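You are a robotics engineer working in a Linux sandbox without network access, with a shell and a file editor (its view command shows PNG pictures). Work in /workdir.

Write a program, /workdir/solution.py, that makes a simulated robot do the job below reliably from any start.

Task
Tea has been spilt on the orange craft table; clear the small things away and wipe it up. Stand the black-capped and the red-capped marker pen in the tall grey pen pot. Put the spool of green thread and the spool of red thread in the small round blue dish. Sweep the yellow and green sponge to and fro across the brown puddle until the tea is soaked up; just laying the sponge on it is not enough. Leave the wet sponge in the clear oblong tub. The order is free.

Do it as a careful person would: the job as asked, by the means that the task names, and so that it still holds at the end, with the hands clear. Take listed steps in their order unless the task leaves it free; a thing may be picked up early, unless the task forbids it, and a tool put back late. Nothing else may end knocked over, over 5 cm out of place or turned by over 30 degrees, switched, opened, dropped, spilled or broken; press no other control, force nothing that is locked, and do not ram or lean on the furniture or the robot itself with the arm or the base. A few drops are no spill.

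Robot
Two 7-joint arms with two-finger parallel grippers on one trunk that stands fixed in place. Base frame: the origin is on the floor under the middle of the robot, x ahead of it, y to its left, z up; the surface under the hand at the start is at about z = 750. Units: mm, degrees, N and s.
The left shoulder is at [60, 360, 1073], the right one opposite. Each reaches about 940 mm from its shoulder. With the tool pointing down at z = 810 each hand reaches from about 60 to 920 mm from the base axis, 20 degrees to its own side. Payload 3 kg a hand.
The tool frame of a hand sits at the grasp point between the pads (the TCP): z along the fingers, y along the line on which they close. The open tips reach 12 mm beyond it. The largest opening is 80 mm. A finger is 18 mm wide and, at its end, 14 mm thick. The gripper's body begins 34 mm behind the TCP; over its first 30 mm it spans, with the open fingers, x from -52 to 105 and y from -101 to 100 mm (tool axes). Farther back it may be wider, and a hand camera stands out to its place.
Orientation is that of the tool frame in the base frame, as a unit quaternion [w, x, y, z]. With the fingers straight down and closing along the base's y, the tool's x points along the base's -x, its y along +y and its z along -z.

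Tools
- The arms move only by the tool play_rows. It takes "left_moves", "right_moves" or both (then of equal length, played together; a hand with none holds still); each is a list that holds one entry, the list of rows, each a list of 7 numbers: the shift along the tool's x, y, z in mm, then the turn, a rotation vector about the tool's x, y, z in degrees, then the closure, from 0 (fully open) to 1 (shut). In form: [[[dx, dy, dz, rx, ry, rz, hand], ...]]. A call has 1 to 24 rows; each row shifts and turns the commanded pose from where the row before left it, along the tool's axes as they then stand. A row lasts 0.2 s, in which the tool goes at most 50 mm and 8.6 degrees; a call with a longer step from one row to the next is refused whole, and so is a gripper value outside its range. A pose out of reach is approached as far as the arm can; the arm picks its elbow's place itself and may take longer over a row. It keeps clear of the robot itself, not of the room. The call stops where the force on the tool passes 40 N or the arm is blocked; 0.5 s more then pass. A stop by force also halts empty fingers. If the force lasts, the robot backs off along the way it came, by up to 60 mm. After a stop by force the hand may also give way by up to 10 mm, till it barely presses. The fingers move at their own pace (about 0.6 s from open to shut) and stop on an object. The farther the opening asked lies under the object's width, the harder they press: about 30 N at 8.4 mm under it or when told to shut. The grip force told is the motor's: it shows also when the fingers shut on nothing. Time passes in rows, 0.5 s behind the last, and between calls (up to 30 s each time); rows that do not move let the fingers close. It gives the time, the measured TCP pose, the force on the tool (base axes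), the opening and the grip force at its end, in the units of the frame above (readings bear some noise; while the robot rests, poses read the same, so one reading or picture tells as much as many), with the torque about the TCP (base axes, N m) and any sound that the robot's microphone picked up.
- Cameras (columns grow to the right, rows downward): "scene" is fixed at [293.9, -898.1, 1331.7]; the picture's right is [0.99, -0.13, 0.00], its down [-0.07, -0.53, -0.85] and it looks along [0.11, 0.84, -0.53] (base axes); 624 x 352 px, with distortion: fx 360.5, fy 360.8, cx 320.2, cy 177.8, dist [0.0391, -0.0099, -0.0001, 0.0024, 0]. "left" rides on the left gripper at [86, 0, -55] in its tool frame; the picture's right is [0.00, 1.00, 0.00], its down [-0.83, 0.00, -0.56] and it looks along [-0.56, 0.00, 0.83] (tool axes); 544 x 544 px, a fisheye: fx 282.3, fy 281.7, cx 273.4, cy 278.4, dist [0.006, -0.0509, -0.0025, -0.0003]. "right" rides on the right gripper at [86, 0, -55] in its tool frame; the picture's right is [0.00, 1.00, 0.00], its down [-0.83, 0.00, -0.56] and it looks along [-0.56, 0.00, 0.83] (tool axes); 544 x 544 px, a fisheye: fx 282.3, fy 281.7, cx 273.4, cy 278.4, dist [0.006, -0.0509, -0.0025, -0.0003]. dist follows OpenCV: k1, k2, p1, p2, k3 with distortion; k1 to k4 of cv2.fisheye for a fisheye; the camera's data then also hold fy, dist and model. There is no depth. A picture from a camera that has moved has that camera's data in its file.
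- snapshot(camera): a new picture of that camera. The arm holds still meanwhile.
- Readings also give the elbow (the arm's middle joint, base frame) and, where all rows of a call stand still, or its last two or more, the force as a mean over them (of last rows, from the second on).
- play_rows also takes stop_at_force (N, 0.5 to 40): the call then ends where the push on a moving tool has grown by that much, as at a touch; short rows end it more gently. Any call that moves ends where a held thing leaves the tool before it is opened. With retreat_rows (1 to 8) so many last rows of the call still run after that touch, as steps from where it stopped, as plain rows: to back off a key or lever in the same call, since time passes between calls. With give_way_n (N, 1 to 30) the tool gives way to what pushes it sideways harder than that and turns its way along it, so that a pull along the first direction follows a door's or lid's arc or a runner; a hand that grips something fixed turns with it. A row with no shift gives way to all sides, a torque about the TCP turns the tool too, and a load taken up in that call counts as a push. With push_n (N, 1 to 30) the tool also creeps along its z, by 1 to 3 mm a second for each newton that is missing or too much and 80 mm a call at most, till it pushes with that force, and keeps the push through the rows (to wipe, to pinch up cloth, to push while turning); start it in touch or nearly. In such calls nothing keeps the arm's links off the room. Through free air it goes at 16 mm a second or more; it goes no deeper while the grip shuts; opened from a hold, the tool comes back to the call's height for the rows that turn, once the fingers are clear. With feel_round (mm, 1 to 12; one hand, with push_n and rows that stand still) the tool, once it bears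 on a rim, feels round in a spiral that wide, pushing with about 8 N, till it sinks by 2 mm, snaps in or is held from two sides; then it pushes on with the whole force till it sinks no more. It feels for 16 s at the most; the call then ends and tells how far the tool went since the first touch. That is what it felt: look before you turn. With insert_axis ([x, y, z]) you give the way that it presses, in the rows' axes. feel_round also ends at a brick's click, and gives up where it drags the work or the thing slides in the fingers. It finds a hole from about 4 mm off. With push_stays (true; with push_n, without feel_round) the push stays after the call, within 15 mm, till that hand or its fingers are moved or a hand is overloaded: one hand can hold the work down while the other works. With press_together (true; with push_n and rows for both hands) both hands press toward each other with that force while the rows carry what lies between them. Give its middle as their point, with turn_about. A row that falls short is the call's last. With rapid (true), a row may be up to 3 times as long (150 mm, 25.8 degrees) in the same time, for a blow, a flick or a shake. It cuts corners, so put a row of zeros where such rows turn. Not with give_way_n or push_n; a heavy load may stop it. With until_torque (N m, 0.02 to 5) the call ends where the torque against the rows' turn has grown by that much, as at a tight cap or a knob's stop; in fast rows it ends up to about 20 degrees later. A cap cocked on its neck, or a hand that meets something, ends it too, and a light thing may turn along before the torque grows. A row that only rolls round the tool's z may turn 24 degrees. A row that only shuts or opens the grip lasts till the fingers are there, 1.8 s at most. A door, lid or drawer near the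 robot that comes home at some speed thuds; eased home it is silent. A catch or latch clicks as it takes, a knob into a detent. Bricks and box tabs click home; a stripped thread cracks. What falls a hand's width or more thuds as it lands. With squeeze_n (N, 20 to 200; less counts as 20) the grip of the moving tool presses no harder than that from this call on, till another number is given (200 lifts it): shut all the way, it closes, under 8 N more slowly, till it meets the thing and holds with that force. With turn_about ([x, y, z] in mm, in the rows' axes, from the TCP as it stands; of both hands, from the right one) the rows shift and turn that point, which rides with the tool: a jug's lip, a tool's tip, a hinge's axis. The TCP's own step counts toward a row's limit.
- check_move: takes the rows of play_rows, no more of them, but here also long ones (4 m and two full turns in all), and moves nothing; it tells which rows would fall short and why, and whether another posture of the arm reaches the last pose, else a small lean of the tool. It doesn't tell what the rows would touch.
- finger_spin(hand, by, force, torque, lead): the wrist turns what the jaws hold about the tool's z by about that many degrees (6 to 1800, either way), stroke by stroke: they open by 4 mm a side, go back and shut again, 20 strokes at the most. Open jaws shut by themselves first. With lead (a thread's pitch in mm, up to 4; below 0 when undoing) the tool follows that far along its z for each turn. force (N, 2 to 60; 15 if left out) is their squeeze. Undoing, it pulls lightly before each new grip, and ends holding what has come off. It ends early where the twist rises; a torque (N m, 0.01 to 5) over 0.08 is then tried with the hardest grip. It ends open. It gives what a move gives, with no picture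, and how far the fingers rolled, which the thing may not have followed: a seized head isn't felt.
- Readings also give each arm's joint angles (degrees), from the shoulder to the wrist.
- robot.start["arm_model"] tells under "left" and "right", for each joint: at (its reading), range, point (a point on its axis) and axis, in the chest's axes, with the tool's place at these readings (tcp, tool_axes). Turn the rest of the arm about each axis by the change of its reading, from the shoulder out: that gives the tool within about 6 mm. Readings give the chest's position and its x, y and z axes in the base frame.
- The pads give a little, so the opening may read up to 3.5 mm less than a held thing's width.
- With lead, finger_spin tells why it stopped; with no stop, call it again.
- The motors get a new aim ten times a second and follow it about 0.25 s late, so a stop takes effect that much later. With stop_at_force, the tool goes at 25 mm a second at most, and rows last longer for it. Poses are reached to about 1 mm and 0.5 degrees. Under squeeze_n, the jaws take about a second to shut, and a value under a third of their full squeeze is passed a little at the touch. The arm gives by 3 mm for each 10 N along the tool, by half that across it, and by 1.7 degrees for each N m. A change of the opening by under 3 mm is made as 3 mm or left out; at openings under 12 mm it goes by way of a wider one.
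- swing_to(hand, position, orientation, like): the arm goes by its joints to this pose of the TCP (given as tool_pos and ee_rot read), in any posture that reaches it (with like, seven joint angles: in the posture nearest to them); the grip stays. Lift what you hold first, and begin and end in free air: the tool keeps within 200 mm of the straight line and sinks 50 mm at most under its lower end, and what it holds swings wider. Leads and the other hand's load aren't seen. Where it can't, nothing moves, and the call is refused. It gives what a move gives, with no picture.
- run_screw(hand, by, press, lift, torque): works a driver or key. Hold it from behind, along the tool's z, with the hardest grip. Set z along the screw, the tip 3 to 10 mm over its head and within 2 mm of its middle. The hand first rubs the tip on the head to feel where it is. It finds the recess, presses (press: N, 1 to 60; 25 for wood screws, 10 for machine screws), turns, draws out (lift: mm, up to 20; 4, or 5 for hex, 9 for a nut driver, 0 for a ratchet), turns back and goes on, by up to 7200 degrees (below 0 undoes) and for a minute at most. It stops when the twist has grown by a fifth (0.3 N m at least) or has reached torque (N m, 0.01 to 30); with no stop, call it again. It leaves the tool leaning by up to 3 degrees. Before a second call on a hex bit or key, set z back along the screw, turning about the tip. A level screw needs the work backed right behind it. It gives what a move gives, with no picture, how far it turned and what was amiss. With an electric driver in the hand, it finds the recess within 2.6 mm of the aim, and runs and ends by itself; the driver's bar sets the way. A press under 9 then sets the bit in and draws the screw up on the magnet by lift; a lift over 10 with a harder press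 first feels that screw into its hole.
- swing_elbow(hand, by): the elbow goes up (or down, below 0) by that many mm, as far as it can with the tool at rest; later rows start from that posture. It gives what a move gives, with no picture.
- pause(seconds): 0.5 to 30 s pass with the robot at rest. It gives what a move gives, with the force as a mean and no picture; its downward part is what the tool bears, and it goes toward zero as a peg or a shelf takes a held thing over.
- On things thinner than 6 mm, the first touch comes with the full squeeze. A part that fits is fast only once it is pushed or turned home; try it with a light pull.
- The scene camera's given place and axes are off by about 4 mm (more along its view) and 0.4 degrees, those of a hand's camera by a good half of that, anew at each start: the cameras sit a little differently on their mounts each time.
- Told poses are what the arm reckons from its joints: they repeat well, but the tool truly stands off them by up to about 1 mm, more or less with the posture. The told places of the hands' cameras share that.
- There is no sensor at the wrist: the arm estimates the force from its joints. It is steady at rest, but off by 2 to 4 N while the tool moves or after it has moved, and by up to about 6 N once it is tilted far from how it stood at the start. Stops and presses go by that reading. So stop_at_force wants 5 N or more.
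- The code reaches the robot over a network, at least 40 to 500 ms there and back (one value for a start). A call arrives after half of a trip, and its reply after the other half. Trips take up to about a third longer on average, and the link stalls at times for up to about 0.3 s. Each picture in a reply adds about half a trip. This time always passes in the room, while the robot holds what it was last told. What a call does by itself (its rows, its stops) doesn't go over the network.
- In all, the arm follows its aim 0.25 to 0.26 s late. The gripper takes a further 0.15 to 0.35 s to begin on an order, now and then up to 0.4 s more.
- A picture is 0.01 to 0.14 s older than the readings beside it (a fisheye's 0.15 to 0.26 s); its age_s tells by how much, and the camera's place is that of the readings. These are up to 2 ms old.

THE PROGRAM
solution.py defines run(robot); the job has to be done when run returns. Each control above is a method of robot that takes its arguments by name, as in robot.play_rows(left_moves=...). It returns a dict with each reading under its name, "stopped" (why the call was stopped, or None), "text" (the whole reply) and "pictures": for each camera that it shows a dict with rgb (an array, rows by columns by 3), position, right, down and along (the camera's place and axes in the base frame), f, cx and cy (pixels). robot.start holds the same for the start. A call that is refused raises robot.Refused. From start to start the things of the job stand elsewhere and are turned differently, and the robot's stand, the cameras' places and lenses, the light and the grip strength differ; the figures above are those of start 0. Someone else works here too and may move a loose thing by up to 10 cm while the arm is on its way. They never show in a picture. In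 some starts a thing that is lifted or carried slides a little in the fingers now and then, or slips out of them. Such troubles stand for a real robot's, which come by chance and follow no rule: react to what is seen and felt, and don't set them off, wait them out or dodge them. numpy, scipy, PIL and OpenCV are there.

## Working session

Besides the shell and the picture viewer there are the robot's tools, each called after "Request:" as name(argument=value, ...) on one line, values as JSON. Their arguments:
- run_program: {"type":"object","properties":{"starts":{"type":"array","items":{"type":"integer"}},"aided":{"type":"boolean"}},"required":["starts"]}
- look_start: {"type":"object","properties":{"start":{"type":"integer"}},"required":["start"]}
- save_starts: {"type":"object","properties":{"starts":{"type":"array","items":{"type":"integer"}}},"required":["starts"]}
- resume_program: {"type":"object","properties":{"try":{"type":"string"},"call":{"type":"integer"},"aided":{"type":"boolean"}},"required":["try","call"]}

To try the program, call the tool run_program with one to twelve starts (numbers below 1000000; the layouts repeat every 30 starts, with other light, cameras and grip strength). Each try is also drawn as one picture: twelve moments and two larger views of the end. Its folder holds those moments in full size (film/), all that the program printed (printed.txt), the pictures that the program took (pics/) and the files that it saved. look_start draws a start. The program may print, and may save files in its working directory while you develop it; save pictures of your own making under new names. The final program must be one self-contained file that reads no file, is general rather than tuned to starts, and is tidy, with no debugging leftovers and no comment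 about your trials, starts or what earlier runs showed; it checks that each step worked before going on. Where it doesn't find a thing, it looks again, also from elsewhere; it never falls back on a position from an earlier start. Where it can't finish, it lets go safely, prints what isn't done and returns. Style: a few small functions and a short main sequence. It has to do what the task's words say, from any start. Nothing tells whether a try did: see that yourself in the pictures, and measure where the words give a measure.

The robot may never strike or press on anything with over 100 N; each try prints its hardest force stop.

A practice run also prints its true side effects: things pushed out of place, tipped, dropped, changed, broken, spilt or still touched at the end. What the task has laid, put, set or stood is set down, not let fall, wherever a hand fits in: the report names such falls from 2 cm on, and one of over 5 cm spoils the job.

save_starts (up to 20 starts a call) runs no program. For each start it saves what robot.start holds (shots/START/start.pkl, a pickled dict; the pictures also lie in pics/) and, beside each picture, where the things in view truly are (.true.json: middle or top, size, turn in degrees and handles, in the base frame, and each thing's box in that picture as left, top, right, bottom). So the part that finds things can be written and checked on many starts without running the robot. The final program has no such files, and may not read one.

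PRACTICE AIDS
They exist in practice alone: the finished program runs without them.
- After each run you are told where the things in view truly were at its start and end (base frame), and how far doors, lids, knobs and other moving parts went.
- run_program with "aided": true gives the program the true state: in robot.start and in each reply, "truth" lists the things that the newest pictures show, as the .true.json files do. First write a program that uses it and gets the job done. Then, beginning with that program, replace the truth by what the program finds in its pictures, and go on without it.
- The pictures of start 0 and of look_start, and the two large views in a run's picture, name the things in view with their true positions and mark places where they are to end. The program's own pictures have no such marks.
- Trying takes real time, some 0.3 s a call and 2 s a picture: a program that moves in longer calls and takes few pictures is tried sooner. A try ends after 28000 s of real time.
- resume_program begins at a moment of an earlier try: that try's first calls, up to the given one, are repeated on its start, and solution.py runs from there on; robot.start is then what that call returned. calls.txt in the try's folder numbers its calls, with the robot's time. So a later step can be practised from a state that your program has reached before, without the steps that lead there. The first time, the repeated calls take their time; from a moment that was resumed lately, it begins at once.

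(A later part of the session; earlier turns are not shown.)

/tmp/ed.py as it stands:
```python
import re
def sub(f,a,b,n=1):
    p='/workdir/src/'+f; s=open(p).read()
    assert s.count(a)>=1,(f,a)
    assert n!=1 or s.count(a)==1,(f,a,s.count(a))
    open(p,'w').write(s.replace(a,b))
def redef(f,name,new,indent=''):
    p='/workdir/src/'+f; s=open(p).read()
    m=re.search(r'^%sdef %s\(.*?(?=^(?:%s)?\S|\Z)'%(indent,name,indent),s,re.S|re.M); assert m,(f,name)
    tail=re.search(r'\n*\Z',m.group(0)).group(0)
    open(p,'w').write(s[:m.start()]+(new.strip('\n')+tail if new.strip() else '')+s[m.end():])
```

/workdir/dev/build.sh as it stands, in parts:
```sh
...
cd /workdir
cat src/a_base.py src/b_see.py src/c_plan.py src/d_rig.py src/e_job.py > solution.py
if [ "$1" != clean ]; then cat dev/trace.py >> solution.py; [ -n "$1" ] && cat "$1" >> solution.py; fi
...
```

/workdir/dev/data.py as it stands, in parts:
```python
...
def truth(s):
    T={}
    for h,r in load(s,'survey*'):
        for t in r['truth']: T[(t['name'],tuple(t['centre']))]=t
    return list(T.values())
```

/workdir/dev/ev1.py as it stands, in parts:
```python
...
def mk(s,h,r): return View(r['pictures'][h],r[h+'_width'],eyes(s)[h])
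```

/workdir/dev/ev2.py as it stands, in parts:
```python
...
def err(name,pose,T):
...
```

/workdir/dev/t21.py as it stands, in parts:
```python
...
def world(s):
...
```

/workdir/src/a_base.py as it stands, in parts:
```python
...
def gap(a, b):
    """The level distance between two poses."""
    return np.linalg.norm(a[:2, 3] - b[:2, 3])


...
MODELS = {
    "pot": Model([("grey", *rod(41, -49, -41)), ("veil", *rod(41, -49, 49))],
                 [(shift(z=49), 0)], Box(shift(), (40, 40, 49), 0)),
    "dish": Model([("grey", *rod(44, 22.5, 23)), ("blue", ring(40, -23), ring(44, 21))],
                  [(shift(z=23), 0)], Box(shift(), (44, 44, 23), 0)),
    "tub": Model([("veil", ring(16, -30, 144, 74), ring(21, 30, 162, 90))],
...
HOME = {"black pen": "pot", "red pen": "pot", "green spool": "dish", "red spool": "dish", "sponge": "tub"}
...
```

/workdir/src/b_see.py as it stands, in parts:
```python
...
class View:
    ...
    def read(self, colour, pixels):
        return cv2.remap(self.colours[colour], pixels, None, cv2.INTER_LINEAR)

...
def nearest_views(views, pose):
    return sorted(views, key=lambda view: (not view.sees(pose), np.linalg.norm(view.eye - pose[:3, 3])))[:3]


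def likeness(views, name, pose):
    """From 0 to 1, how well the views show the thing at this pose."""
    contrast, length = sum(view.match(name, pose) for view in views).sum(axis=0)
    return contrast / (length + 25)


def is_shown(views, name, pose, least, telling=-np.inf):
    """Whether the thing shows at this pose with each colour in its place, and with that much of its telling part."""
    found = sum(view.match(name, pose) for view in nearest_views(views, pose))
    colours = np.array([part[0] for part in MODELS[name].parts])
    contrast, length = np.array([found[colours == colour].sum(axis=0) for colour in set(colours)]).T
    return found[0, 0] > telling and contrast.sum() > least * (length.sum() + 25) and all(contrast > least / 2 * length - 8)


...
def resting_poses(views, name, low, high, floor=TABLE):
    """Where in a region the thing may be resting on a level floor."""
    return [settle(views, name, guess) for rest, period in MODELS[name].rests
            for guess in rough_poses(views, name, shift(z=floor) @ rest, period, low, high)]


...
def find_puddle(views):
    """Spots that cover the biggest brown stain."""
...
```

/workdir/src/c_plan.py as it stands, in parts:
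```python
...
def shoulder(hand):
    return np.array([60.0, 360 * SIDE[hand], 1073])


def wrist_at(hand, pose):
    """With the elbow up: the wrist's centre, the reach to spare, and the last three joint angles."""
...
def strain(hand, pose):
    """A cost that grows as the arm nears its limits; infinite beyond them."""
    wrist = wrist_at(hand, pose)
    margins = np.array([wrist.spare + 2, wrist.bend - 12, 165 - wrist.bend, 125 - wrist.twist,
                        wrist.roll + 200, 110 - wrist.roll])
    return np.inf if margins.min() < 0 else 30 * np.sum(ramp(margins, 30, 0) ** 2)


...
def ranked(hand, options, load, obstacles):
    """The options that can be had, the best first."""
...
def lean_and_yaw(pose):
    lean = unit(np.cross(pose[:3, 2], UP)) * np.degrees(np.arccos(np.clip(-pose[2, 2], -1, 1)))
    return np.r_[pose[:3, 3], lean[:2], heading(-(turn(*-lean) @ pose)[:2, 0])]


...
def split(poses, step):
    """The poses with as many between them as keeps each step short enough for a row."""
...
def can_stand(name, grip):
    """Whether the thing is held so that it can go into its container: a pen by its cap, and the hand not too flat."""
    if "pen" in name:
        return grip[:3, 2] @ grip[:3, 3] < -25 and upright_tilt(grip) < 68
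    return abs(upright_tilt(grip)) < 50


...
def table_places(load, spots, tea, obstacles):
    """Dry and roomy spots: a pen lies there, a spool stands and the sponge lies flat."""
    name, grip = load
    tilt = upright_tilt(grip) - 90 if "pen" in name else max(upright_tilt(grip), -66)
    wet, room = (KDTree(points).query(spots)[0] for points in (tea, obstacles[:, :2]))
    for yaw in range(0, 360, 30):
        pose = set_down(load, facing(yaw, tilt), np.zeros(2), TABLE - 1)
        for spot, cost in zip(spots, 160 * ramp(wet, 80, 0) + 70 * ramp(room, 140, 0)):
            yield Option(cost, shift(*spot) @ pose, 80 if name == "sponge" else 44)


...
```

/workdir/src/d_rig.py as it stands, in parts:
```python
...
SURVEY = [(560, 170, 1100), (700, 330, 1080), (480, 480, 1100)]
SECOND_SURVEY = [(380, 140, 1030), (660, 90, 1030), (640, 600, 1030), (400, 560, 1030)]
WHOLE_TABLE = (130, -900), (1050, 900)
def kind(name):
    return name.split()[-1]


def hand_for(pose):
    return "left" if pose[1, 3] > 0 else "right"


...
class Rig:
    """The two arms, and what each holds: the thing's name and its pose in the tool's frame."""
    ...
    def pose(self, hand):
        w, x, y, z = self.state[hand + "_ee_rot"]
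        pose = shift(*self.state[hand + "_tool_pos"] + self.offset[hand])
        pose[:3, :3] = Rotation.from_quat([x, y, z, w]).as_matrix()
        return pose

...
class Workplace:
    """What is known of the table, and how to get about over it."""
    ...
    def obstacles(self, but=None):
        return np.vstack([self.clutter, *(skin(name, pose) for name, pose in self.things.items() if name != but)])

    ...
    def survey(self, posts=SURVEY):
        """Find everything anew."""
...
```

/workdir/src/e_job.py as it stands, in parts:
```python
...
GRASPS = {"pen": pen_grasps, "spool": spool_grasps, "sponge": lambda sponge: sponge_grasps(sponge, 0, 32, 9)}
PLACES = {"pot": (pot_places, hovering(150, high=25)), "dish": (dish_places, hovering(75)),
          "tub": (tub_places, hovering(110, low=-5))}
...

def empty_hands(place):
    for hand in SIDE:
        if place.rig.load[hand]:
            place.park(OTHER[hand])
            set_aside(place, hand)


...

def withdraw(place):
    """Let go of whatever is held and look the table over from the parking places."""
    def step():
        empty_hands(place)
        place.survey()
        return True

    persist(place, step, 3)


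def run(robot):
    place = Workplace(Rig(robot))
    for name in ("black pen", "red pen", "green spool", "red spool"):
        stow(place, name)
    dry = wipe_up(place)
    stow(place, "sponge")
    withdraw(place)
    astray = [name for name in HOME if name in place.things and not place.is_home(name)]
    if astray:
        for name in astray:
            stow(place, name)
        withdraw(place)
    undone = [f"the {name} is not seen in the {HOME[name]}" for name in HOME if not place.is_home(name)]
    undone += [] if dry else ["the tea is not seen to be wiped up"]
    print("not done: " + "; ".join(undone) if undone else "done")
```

```bash
cd /workdir; export OMP_NUM_THREADS=1 OPENBLAS_NUM_THREADS=1; cat > /tmp/e2.py <<'E'
exec(open('/tmp/ed.py').read())
J='e_job.py'
sub(J,'def withdraw(place):','def take_stock(place, posts=SURVEY):')
sub(J,'''"""Let go of whatever is held and look the table over from the parking places."""''','''"""Set down whatever is held, look the table over and leave both hands parked."""''')
sub(J,'''        empty_hands(place)
        place.survey()
''','''        empty_hands(place)
        place.survey(posts)
''')
sub(J,'withdraw(place)','take_stock(place)',2)
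sub(J,'''    place = Workplace(Rig(robot))
''','''    place = Workplace(Rig(robot))
    take_stock(place)
    if not len(place.puddle):
        take_stock(place, SECOND_SURVEY)
''')
sub('c_plan.py','(KDTree(points).query(spots)[0] for points in (tea, obstacles[:, :2]))','(KDTree(np.vstack([points[:, :2], [0, 0]])).query(spots)[0] for points in (tea, obstacles))')
E
python3 /tmp/e2.py; dev/build.sh
cat > dev/ev4.py <<'E'
import sys; sys.path.insert(0,'dev')
from ev2 import *
for s in range(int(sys.argv[1]),int(sys.argv[2])):
    t0=time.time()
    views=[mk(s,h,r) for h,r in load(s,'survey*')]; T=truth(s); out=[]
    for name in MODELS:
        ps=resting_poses(views,name,*WHOLE_TABLE)
        good=[];bad=[]
        for p in ps:
            e=err(name,p,T); nv=nearest_views(views,p); L=likeness(nv,name,p)
            (good if np.hypot(*e[:2])<6 and abs(e[2])<10 and ('spool' not in name or abs(p[2,2])>0.7) and (name!='sponge' or p[2,2]>0) else bad).append((L,is_shown(nv,name,p,0.5,10),e,p))
        g=max(good,key=lambda x:x[0],default=None); b=max([x for x in bad if x[1] and np.hypot(*x[2][:2])>25],key=lambda x:x[0],default=None)
        best=max([x for x in good+bad if x[1]],key=lambda x:x[0],default=None)
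        out.append('%s:%s%s%s'%(name[:5],'MISS' if g is None else '%.2f(%.0f,%.0f)'%(g[0],*g[2][:2]),'' if b is None else '/F%.2f@%d,%d'%(b[0],*b[3][:2,3]),'' if g is not None and best is g else ' WRONG'))
    pd=find_puddle(views[::3])
    print(s,' '.join(out),len(pd),'%.0fs'%(time.time()-t0),flush=True)
E
cat > dev/p1.py <<'E'
import sys; sys.path.insert(0,'dev')
from t21 import *
def first(hand,options,load,obs):
    for o in ranked(hand,list(options),load,obs): return o
def desc(hand,o):
    if o is None: return 'NONE'
    w=wrist_at(hand,o.pose); s=lean_and_yaw(o.pose)
    return 'c%.0f(sp%.0f b%.0f tw%.0f r%.0f lean%.0f op%d)'%(o.cost,w.spare,w.bend,w.twist,w.roll,np.hypot(*s[3:5]),o.opening)
for s in range(int(sys.argv[1]),int(sys.argv[2])):
    d=world(s); W=Workplace(None); W.things=dict(d['things']); W.clutter=d['clutter']; W.spots=d['spots']; W.puddle=d['tea']
    for name in HOME:
      for go in range(3):
        t0=time.time()
        home=HOME[name]; hand=hand_for(W.things[home])
        o=first(hand,GRASPS[name.split()[-1]](W.things[name]),None,W.obstacles(but=name))
        line='%d %-11s %s %s pick %s'%(s,name,hand,W.things[name][:2,3].round(),desc(hand,o)); again=False
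        if o:
            load=(name,np.linalg.inv(o.pose)@W.things.pop(name))
            if can_stand(*load):
                p=first(hand,PLACES[home][0](load,W.things[home]),load,W.obstacles())
                line+=' place %s'%desc(hand,p)
            else:
                def nxt(option):
                    grasp = next(GRASPS[kind(name)](option.pose @ load[1]))
                    return option._replace(cost=option.cost + 0.1 * gap(o.pose, option.pose) + min(3 * strain(hand, grasp.pose), 200))
                spots = W.spots[np.linalg.norm(W.spots - shoulder(hand)[:2], axis=1) < 800]
                p=first(hand,map(nxt,table_places(load,spots,W.puddle,W.obstacles())),load,W.obstacles()); again=True
                line+=' ASIDE %s'%desc(hand,p)
            if p: W.things[name]=p.pose@load[1]
        if again or go or not o or not p or o.cost>60 or p.cost>90: print(line,'%.1fs'%(time.time()-t0),flush=True)
        if not again: break
E
nproc; (python3 dev/ev4.py 40 55 > /tmp/a1.txt 2>&1 & python3 dev/ev4.py 55 70 > /tmp/a2.txt 2>&1 & python3 dev/p1.py 40 70 > /tmp/a3.txt 2>&1; wait); cat /tmp/a1.txt /tmp/a2.txt /tmp/a3.txt
```

```text
1292 solution.py
1
40 pot:0.74(-1,-0) dish:0.90(-0,-1) tub:0.86(-1,-2) black:0.84(-0,-1) red p:0.86(-0,0) green:0.85(-1,-1) red s:0.84(-0,-1) spong:0.75(-2,-2) 1137 18s
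41 pot:0.76(2,-4) dish:0.88(2,-0) tub:0.84(3,-1) black:0.75(2,-4) red p:0.82(0,-4) green:0.67(3,-0) red s:0.75(2,-1) spong:0.81(2,-2) 1167 20s
42 pot:0.78(-3,2) dish:0.89(-2,0) tub:0.82(-2,-1) black:0.76(-5,0) red p:0.81(-5,1) green:0.69(-3,0) red s:0.82(-3,-0) spong:0.73(-4,-0) 1350 20s
43 pot:0.75(-0,3) dish:0.88(-1,-0) tub:0.86(-0,0) black:0.73(-0,-0) red p:0.60(-0,-0) green:0.80(-2,-1) red s:0.79(-0,-0) spong:0.78(-2,-0) 1208 19s
44 pot:0.76(1,-2) dish:0.90(3,-1) tub:0.76(3,-0) black:0.87(3,-2) red p:0.83(3,-2) green:0.79(3,-1) red s:0.81(3,-1) spong:0.85(3,-2) 1210 17s
45 pot:0.79(-1,-0) dish:0.88(-1,-0) tub:0.80(1,-1) black:0.79(1,0) red p:0.77(0,1) green:0.76(-0,0) red s:0.82(-1,0) spong:0.77(-1,-1) 1198 20s
46 pot:0.73(3,-0) dish:0.77(-3,2) tub:0.74(-3,2) black:0.78(-0,-4) red p:0.72(-1,-4) green:0.78(-3,2) red s:0.62(-2,1) spong:0.63(-4,-1) 1242 16s
47 pot:0.78(1,-2) dish:0.87(-2,-1) tub:0.86(-1,-1) black:0.76(1,-1) red p:0.84(0,-2) green:0.83(-1,-1) red s:0.82(-1,-1) spong:0.76(-1,-2) 1200 12s
48 pot:0.82(2,-1) dish:0.87(-2,-2) tub:0.85(-0,-2) black:0.80(-1,-2) red p:0.88(2,-2) green:0.79(-1,-2) red s:0.82(-0,-3) spong:0.83(-1,-3) 1216 13s
49 pot:0.78(-1,-2) dish:0.87(1,-2) tub:0.78(2,-2) black:0.81(-1,0) red p:0.82(-1,-3) green:0.79(1,-2) red s:0.71(-0,-3) spong:0.63(-1,-3) 1085 13s
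50 pot:0.83(-2,-0) dish:0.75(-5,-1) tub:0.84(-3,-2) black:0.83(-2,-0) red p:0.80(-5,-1) green:0.77(-4,-1) red s:0.76(-4,-1) spong:0.84(-4,-1) 1213 15s
51 pot:0.77(-1,-2) dish:0.82(0,-0) tub:0.83(1,-2) black:0.77(-1,-2) red p:0.82(0,-1) green:0.80(1,-1) red s:0.75(-0,-0) spong:0.83(-0,-0) 1100 13s
52 pot:0.81(-0,0) dish:0.80(-1,-1) tub:0.80(0,-3) black:0.88(-1,0) red p:0.88(-1,-3) green:0.77(-0,-1) red s:0.79(-0,-1) spong:0.80(-1,-1) 1151 14s
53 pot:0.75(1,4) dish:0.84(-2,2) tub:0.75(-2,2) black:0.80(1,4) red p:0.80(1,2) green:0.83(-1,2) red s:0.83(-1,2) spong:0.69(-3,1) 1174 14s
54 pot:0.80(-0,2) dish:0.87(1,0) tub:0.85(-0,1) black:0.86(-2,0) red p:0.90(-1,2) green:0.81(1,0) red s:0.82(1,0) spong:0.87(2,0) 1324 14s
55 pot:0.75(-3,0) dish:0.88(-3,-3) tub:0.75(-1,-2) black:0.87(-2,0) red p:0.90(-2,-2) green:0.77(-1,-3) red s:0.84(-0,-1) spong:0.83(-1,-2) 1265 19s
56 pot:0.79(-2,2) dish:0.86(-2,1) tub:0.82(-0,-0) black:0.82(-1,-0) red p:0.88(-3,1) green:0.80(-1,-1) red s:0.80(-1,2) spong:0.83(-2,-0) 1272 17s
57 pot:0.72(0,2) dish:0.91(-1,-1) tub:0.86(0,-1) black:0.86(-0,1) red p:0.83(-2,-2) green:0.81(-1,-2) red s:0.82(-1,-2) spong:0.76(-1,-2) 1289 20s
58 pot:0.77(2,0) dish:0.80(-1,-1) tub:0.75(-1,-3) black:0.85(1,-3) red p:0.88(-1,-1) green:0.79(-1,-1) red s:0.73(-1,-1) spong:0.71(-1,-2) 1022 20s
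59 pot:0.77(-0,-0) dish:0.80(-1,1) tub:0.82(1,-1) black:0.79(-1,1) red p:0.68(-3,-1) green:0.80(0,-0) red s:0.81(-0,0) spong:0.70(-1,-1) 1117 19s
60 pot:0.80(-1,2) dish:0.87(-0,-1) tub:0.81(0,-1) black:0.88(-1,0) red p:0.89(1,1) green:0.83(-0,-1) red s:0.80(0,-1) spong:0.76(1,-0) 1287 19s
61 pot:0.77(-1,1) dish:0.85(-0,2) tub:0.83(1,1) black:0.72(2,-1) red p:0.76(1,1) green:0.80(-0,1) red s:0.83(-1,1) spong:0.80(-1,1) 1255 17s
62 pot:0.81(1,-0) dish:0.86(-0,-1) tub:0.80(1,-1) black:0.91(1,-2) red p:0.83(0,1) green:0.84(-0,-1) red s:0.80(-1,-1) spong:0.83(-1,-2) 1105 12s
63 pot:0.76(-1,-0) dish:0.87(-1,-1) tub:0.79(0,-1) black:0.86(-1,1) red p:0.83(-1,-0) green:0.81(-1,0) red s:0.79(-1,-0) spong:0.80(-1,-0) 1139 15s
64 pot:0.73(-1,1) dish:0.89(-1,2) tub:0.85(-2,2) black:0.85(-1,-0) red p:0.84(-2,1) green:0.87(-1,2) red s:0.82(-0,2) spong:0.87(-0,2) 1200 14s
65 pot:0.81(-1,-1) dish:0.85(-2,1) tub:0.83(-1,0) black:0.83(-0,-0) red p:0.86(-2,-1) green:0.76(-2,-2) red s:0.83(-1,-0) spong:0.83(-2,-1) 1235 14s
66 pot:0.78(0,2) dish:0.84(-3,-0) tub:0.78(-1,1) black:0.82(-2,-0) red p:0.80(-2,3) green:0.78(-2,1) red s:0.74(-3,-1) spong:0.79(-1,1) 1233 13s
67 pot:0.79(1,0) dish:0.87(2,2) tub:0.81(2,2) black:0.86(1,-1) red p:0.84(3,0) green:0.84(1,1) red s:0.82(2,-0) spong:0.75(4,1) 1211 15s
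68 pot:0.71(-0,4) dish:0.81(-1,2) tub:0.87(0,1) black:0.86(-2,3) red p:0.87(-2,1) green:0.80(-0,0) red s:0.84(-0,1) spong:0.79(-1,0) 1213 13s
69 pot:0.81(-0,0) dish:0.88(0,1) tub:0.82(2,0) black:0.85(-1,-1) red p:0.84(-2,1) green:0.84(0,1) red s:0.76(-0,1) spong:0.85(0,-0) 1225 12s
43 black pen   left [710. 205.] pick c55(sp97 b41 tw0 r14 lean0 op46) ASIDE c14(sp182 b30 tw0 r-51 lean0 op44) 1.9s
43 black pen   left [650. 290.] pick c0(sp68 b79 tw26 r-30 lean40 op46) place c3(sp32 b98 tw9 r-166 lean36 op32) 0.7s
44 red pen     left [733. 120.] pick c87(sp123 b24 tw62 r79 lean30 op46) ASIDE c19(sp103 b53 tw38 r-53 lean30 op44) 2.1s
44 red pen     left [730. 330.] pick c0(sp96 b59 tw47 r48 lean40 op46) place c52(sp173 b31 tw91 r-126 lean47 op32) 1.1s
44 sponge      right [754. -75.] pick c102(sp83 b37 tw4 r-70 lean7 op80) place c35(sp139 b89 tw0 r-0 lean47 op76) 0.1s
45 black pen   left [800.  95.] pick c82(sp67 b32 tw79 r65 lean45 op46) ASIDE c19(sp113 b68 tw43 r-37 lean45 op44) 1.2s
45 black pen   left [650. 210.] pick c0(sp177 b47 tw61 r42 lean40 op46) place c3(sp175 b78 tw10 r-169 lean36 op32) 0.6s
45 red pen     left [838. 317.] pick c56(sp31 b54 tw0 r-175 lean0 op46) ASIDE c2(sp43 b51 tw0 r-57 lean0 op44) 1.2s
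45 red pen     left [810. 330.] pick c0(sp96 b40 tw65 r62 lean40 op46) place c50(sp259 b60 tw56 r-143 lean47 op32) 1.5s
47 black pen   left [861. 405.] pick c80(sp8 b44 tw1 r2 lean15 op46) ASIDE c18(sp38 b60 tw16 r-124 lean15 op44) 1.4s
47 black pen   left [810. 290.] pick c0(sp78 b47 tw58 r-62 lean40 op46) place c3(sp41 b70 tw38 r-116 lean36 op32) 0.7s
51 red pen     left [736. 480.] pick c55(sp78 b44 tw0 r-8 lean0 op46) ASIDE c2(sp78 b44 tw0 r80 lean0 op44) 1.6s
51 red pen     left [770. 450.] pick c10(sp46 b63 tw30 r56 lean28 op46) place c46(sp143 b70 tw65 r-137 lean59 op32) 1.3s
53 red pen     left [785. 306.] pick c55(sp38 b52 tw0 r-10 lean0 op46) ASIDE c2(sp25 b56 tw0 r-116 lean0 op44) 2.5s
53 red pen     left [850. 330.] pick c0(sp54 b47 tw56 r-69 lean40 op46) place c48(sp366 b53 tw66 r-149 lean47 op32) 2.1s
54 red pen     left [548. 341.] pick c70(sp284 b27 tw33 r-136 lean15 op46) ASIDE c2(sp247 b38 tw13 r-159 lean15 op44) 3.3s
54 red pen     left [570. 330.] pick c0(sp112 b77 tw16 r16 lean40 op46) place c48(sp352 b54 tw63 r-149 lean47 op32) 1.3s
54 sponge      right [ 460. -294.] pick c85(sp376 b19 tw5 r-80 lean7 op80) place c36(sp180 b82 tw18 r14 lean47 op76) 0.1s
55 red pen     left [689. 325.] pick c58(sp158 b33 tw0 r17 lean0 op46) ASIDE c4(sp127 b37 tw0 r-87 lean0 op44) 1.9s
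55 red pen     left [730. 330.] pick c0(sp96 b59 tw47 r48 lean40 op46) place c51(sp207 b36 tw88 r-130 lean47 op32) 1.1s
58 black pen   left [689.  87.] pick c55(sp103 b40 tw0 r9 lean0 op46) ASIDE c23(sp45 b51 tw0 r-84 lean0 op44) 1.5s
58 black pen   left [810. 290.] pick c0(sp30 b66 tw44 r60 lean40 op46) place c3(sp29 b98 tw11 r-163 lean36 op32) 0.6s
59 black pen   left [654. 263.] pick c63(sp203 b27 tw0 r-140 lean0 op46) ASIDE c12(sp109 b39 tw0 r72 lean0 op44) 1.7s
59 black pen   left [730. 210.] pick c0(sp118 b49 tw58 r-52 lean40 op46) place c3(sp76 b88 tw14 r-161 lean36 op32) 0.6s
59 red pen     left [782. 451.] pick c64(sp82 b43 tw22 r82 lean15 op46) ASIDE c11(sp111 b52 tw13 r-36 lean15 op44) 1.2s
59 red pen     left [650. 570.] pick c4(sp30 b88 tw24 r-31 lean40 op46) place c48(sp187 b57 tw61 r-133 lean47 op32) 1.6s
60 black pen   left [564. 419.] pick c66(sp256 b32 tw26 r-41 lean15 op46) ASIDE c7(sp247 b34 tw22 r36 lean15 op44) 2.8s
60 black pen   left [570. 370.] pick c1(sp286 b37 tw89 r-27 lean40 op46) place c3(sp260 b70 tw11 r-169 lean36 op32) 0.6s
62 black pen   left [618. 501.] pick c63(sp159 b49 tw4 r-8 lean15 op46) ASIDE c9(sp190 b36 tw26 r-56 lean15 op44) 1.8s
62 black pen   left [610. 570.] pick c0(sp182 b50 tw57 r39 lean40 op46) place c3(sp46 b81 tw31 r-132 lean36 op32) 0.4s
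62 red pen     left [735. 247.] pick c55(sp85 b43 tw0 r33 lean0 op46) ASIDE c3(sp106 b40 tw0 r67 lean0 op44) 1.8s
62 red pen     left [730. 250.] pick c0(sp27 b81 tw33 r44 lean40 op46) place c53(sp174 b29 tw94 r-126 lean47 op32) 1.4s
63 red pen     left [752. 340.] pick c55(sp76 b45 tw0 r-30 lean0 op46) ASIDE c2(sp88 b43 tw0 r-88 lean0 op44) 1.7s
63 red pen     left [770. 370.] pick c0(sp56 b65 tw44 r-53 lean40 op46) place c60(sp153 b28 tw93 r-123 lean47 op32) 1.1s
64 red pen     left [644. 166.] pick c99(sp195 b25 tw35 r-65 lean16 op46) ASIDE c17(sp212 b37 tw23 r45 lean15 op44) 3.5s
64 red pen     left [610. 290.] pick c0(sp238 b41 tw74 r-34 lean40 op46) place c48(sp307 b57 tw59 r-147 lean47 op32) 1.7s
64 sponge      right [ 427. -208.] pick c72(sp370 b20 tw3 r-96 lean7 op80) place c36(sp191 b83 tw5 r4 lean47 op76) 0.1s
66 black pen   left [510. 437.] pick c69(sp301 b28 tw28 r-35 lean15 op46) ASIDE c10(sp250 b33 tw25 r-40 lean15 op44) 3.3s
66 black pen   left [570. 410.] pick c17(sp279 b28 tw71 r40 lean28 op46) place c4(sp170 b87 tw18 r-164 lean48 op32) 0.6s
67 black pen   left [374. 362.] pick c71(sp390 b37 tw42 r-13 lean30 op46) ASIDE c2(sp373 b41 tw22 r9 lean30 op44) 3.7s
67 black pen   left [370. 330.] pick c0(sp472 b40 tw51 r0 lean40 op46) place c3(sp314 b65 tw16 r-166 lean36 op32) 0.5s
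67 sponge      right [ 304. -179.] pick c78(sp432 b33 tw28 r-10 lean25 op80) place c60(sp253 b80 tw30 r-15 lean58 op76) 0.1s
68 red pen     left [782. 531.] pick c55(sp53 b49 tw0 r-67 lean0 op46) ASIDE c3(sp75 b45 tw0 r79 lean0 op44) 2.0s
68 red pen     left [770. 490.] pick c0(sp71 b57 tw50 r-56 lean40 op46) place c49(sp165 b46 tw72 r-125 lean47 op32) 1.2s
```

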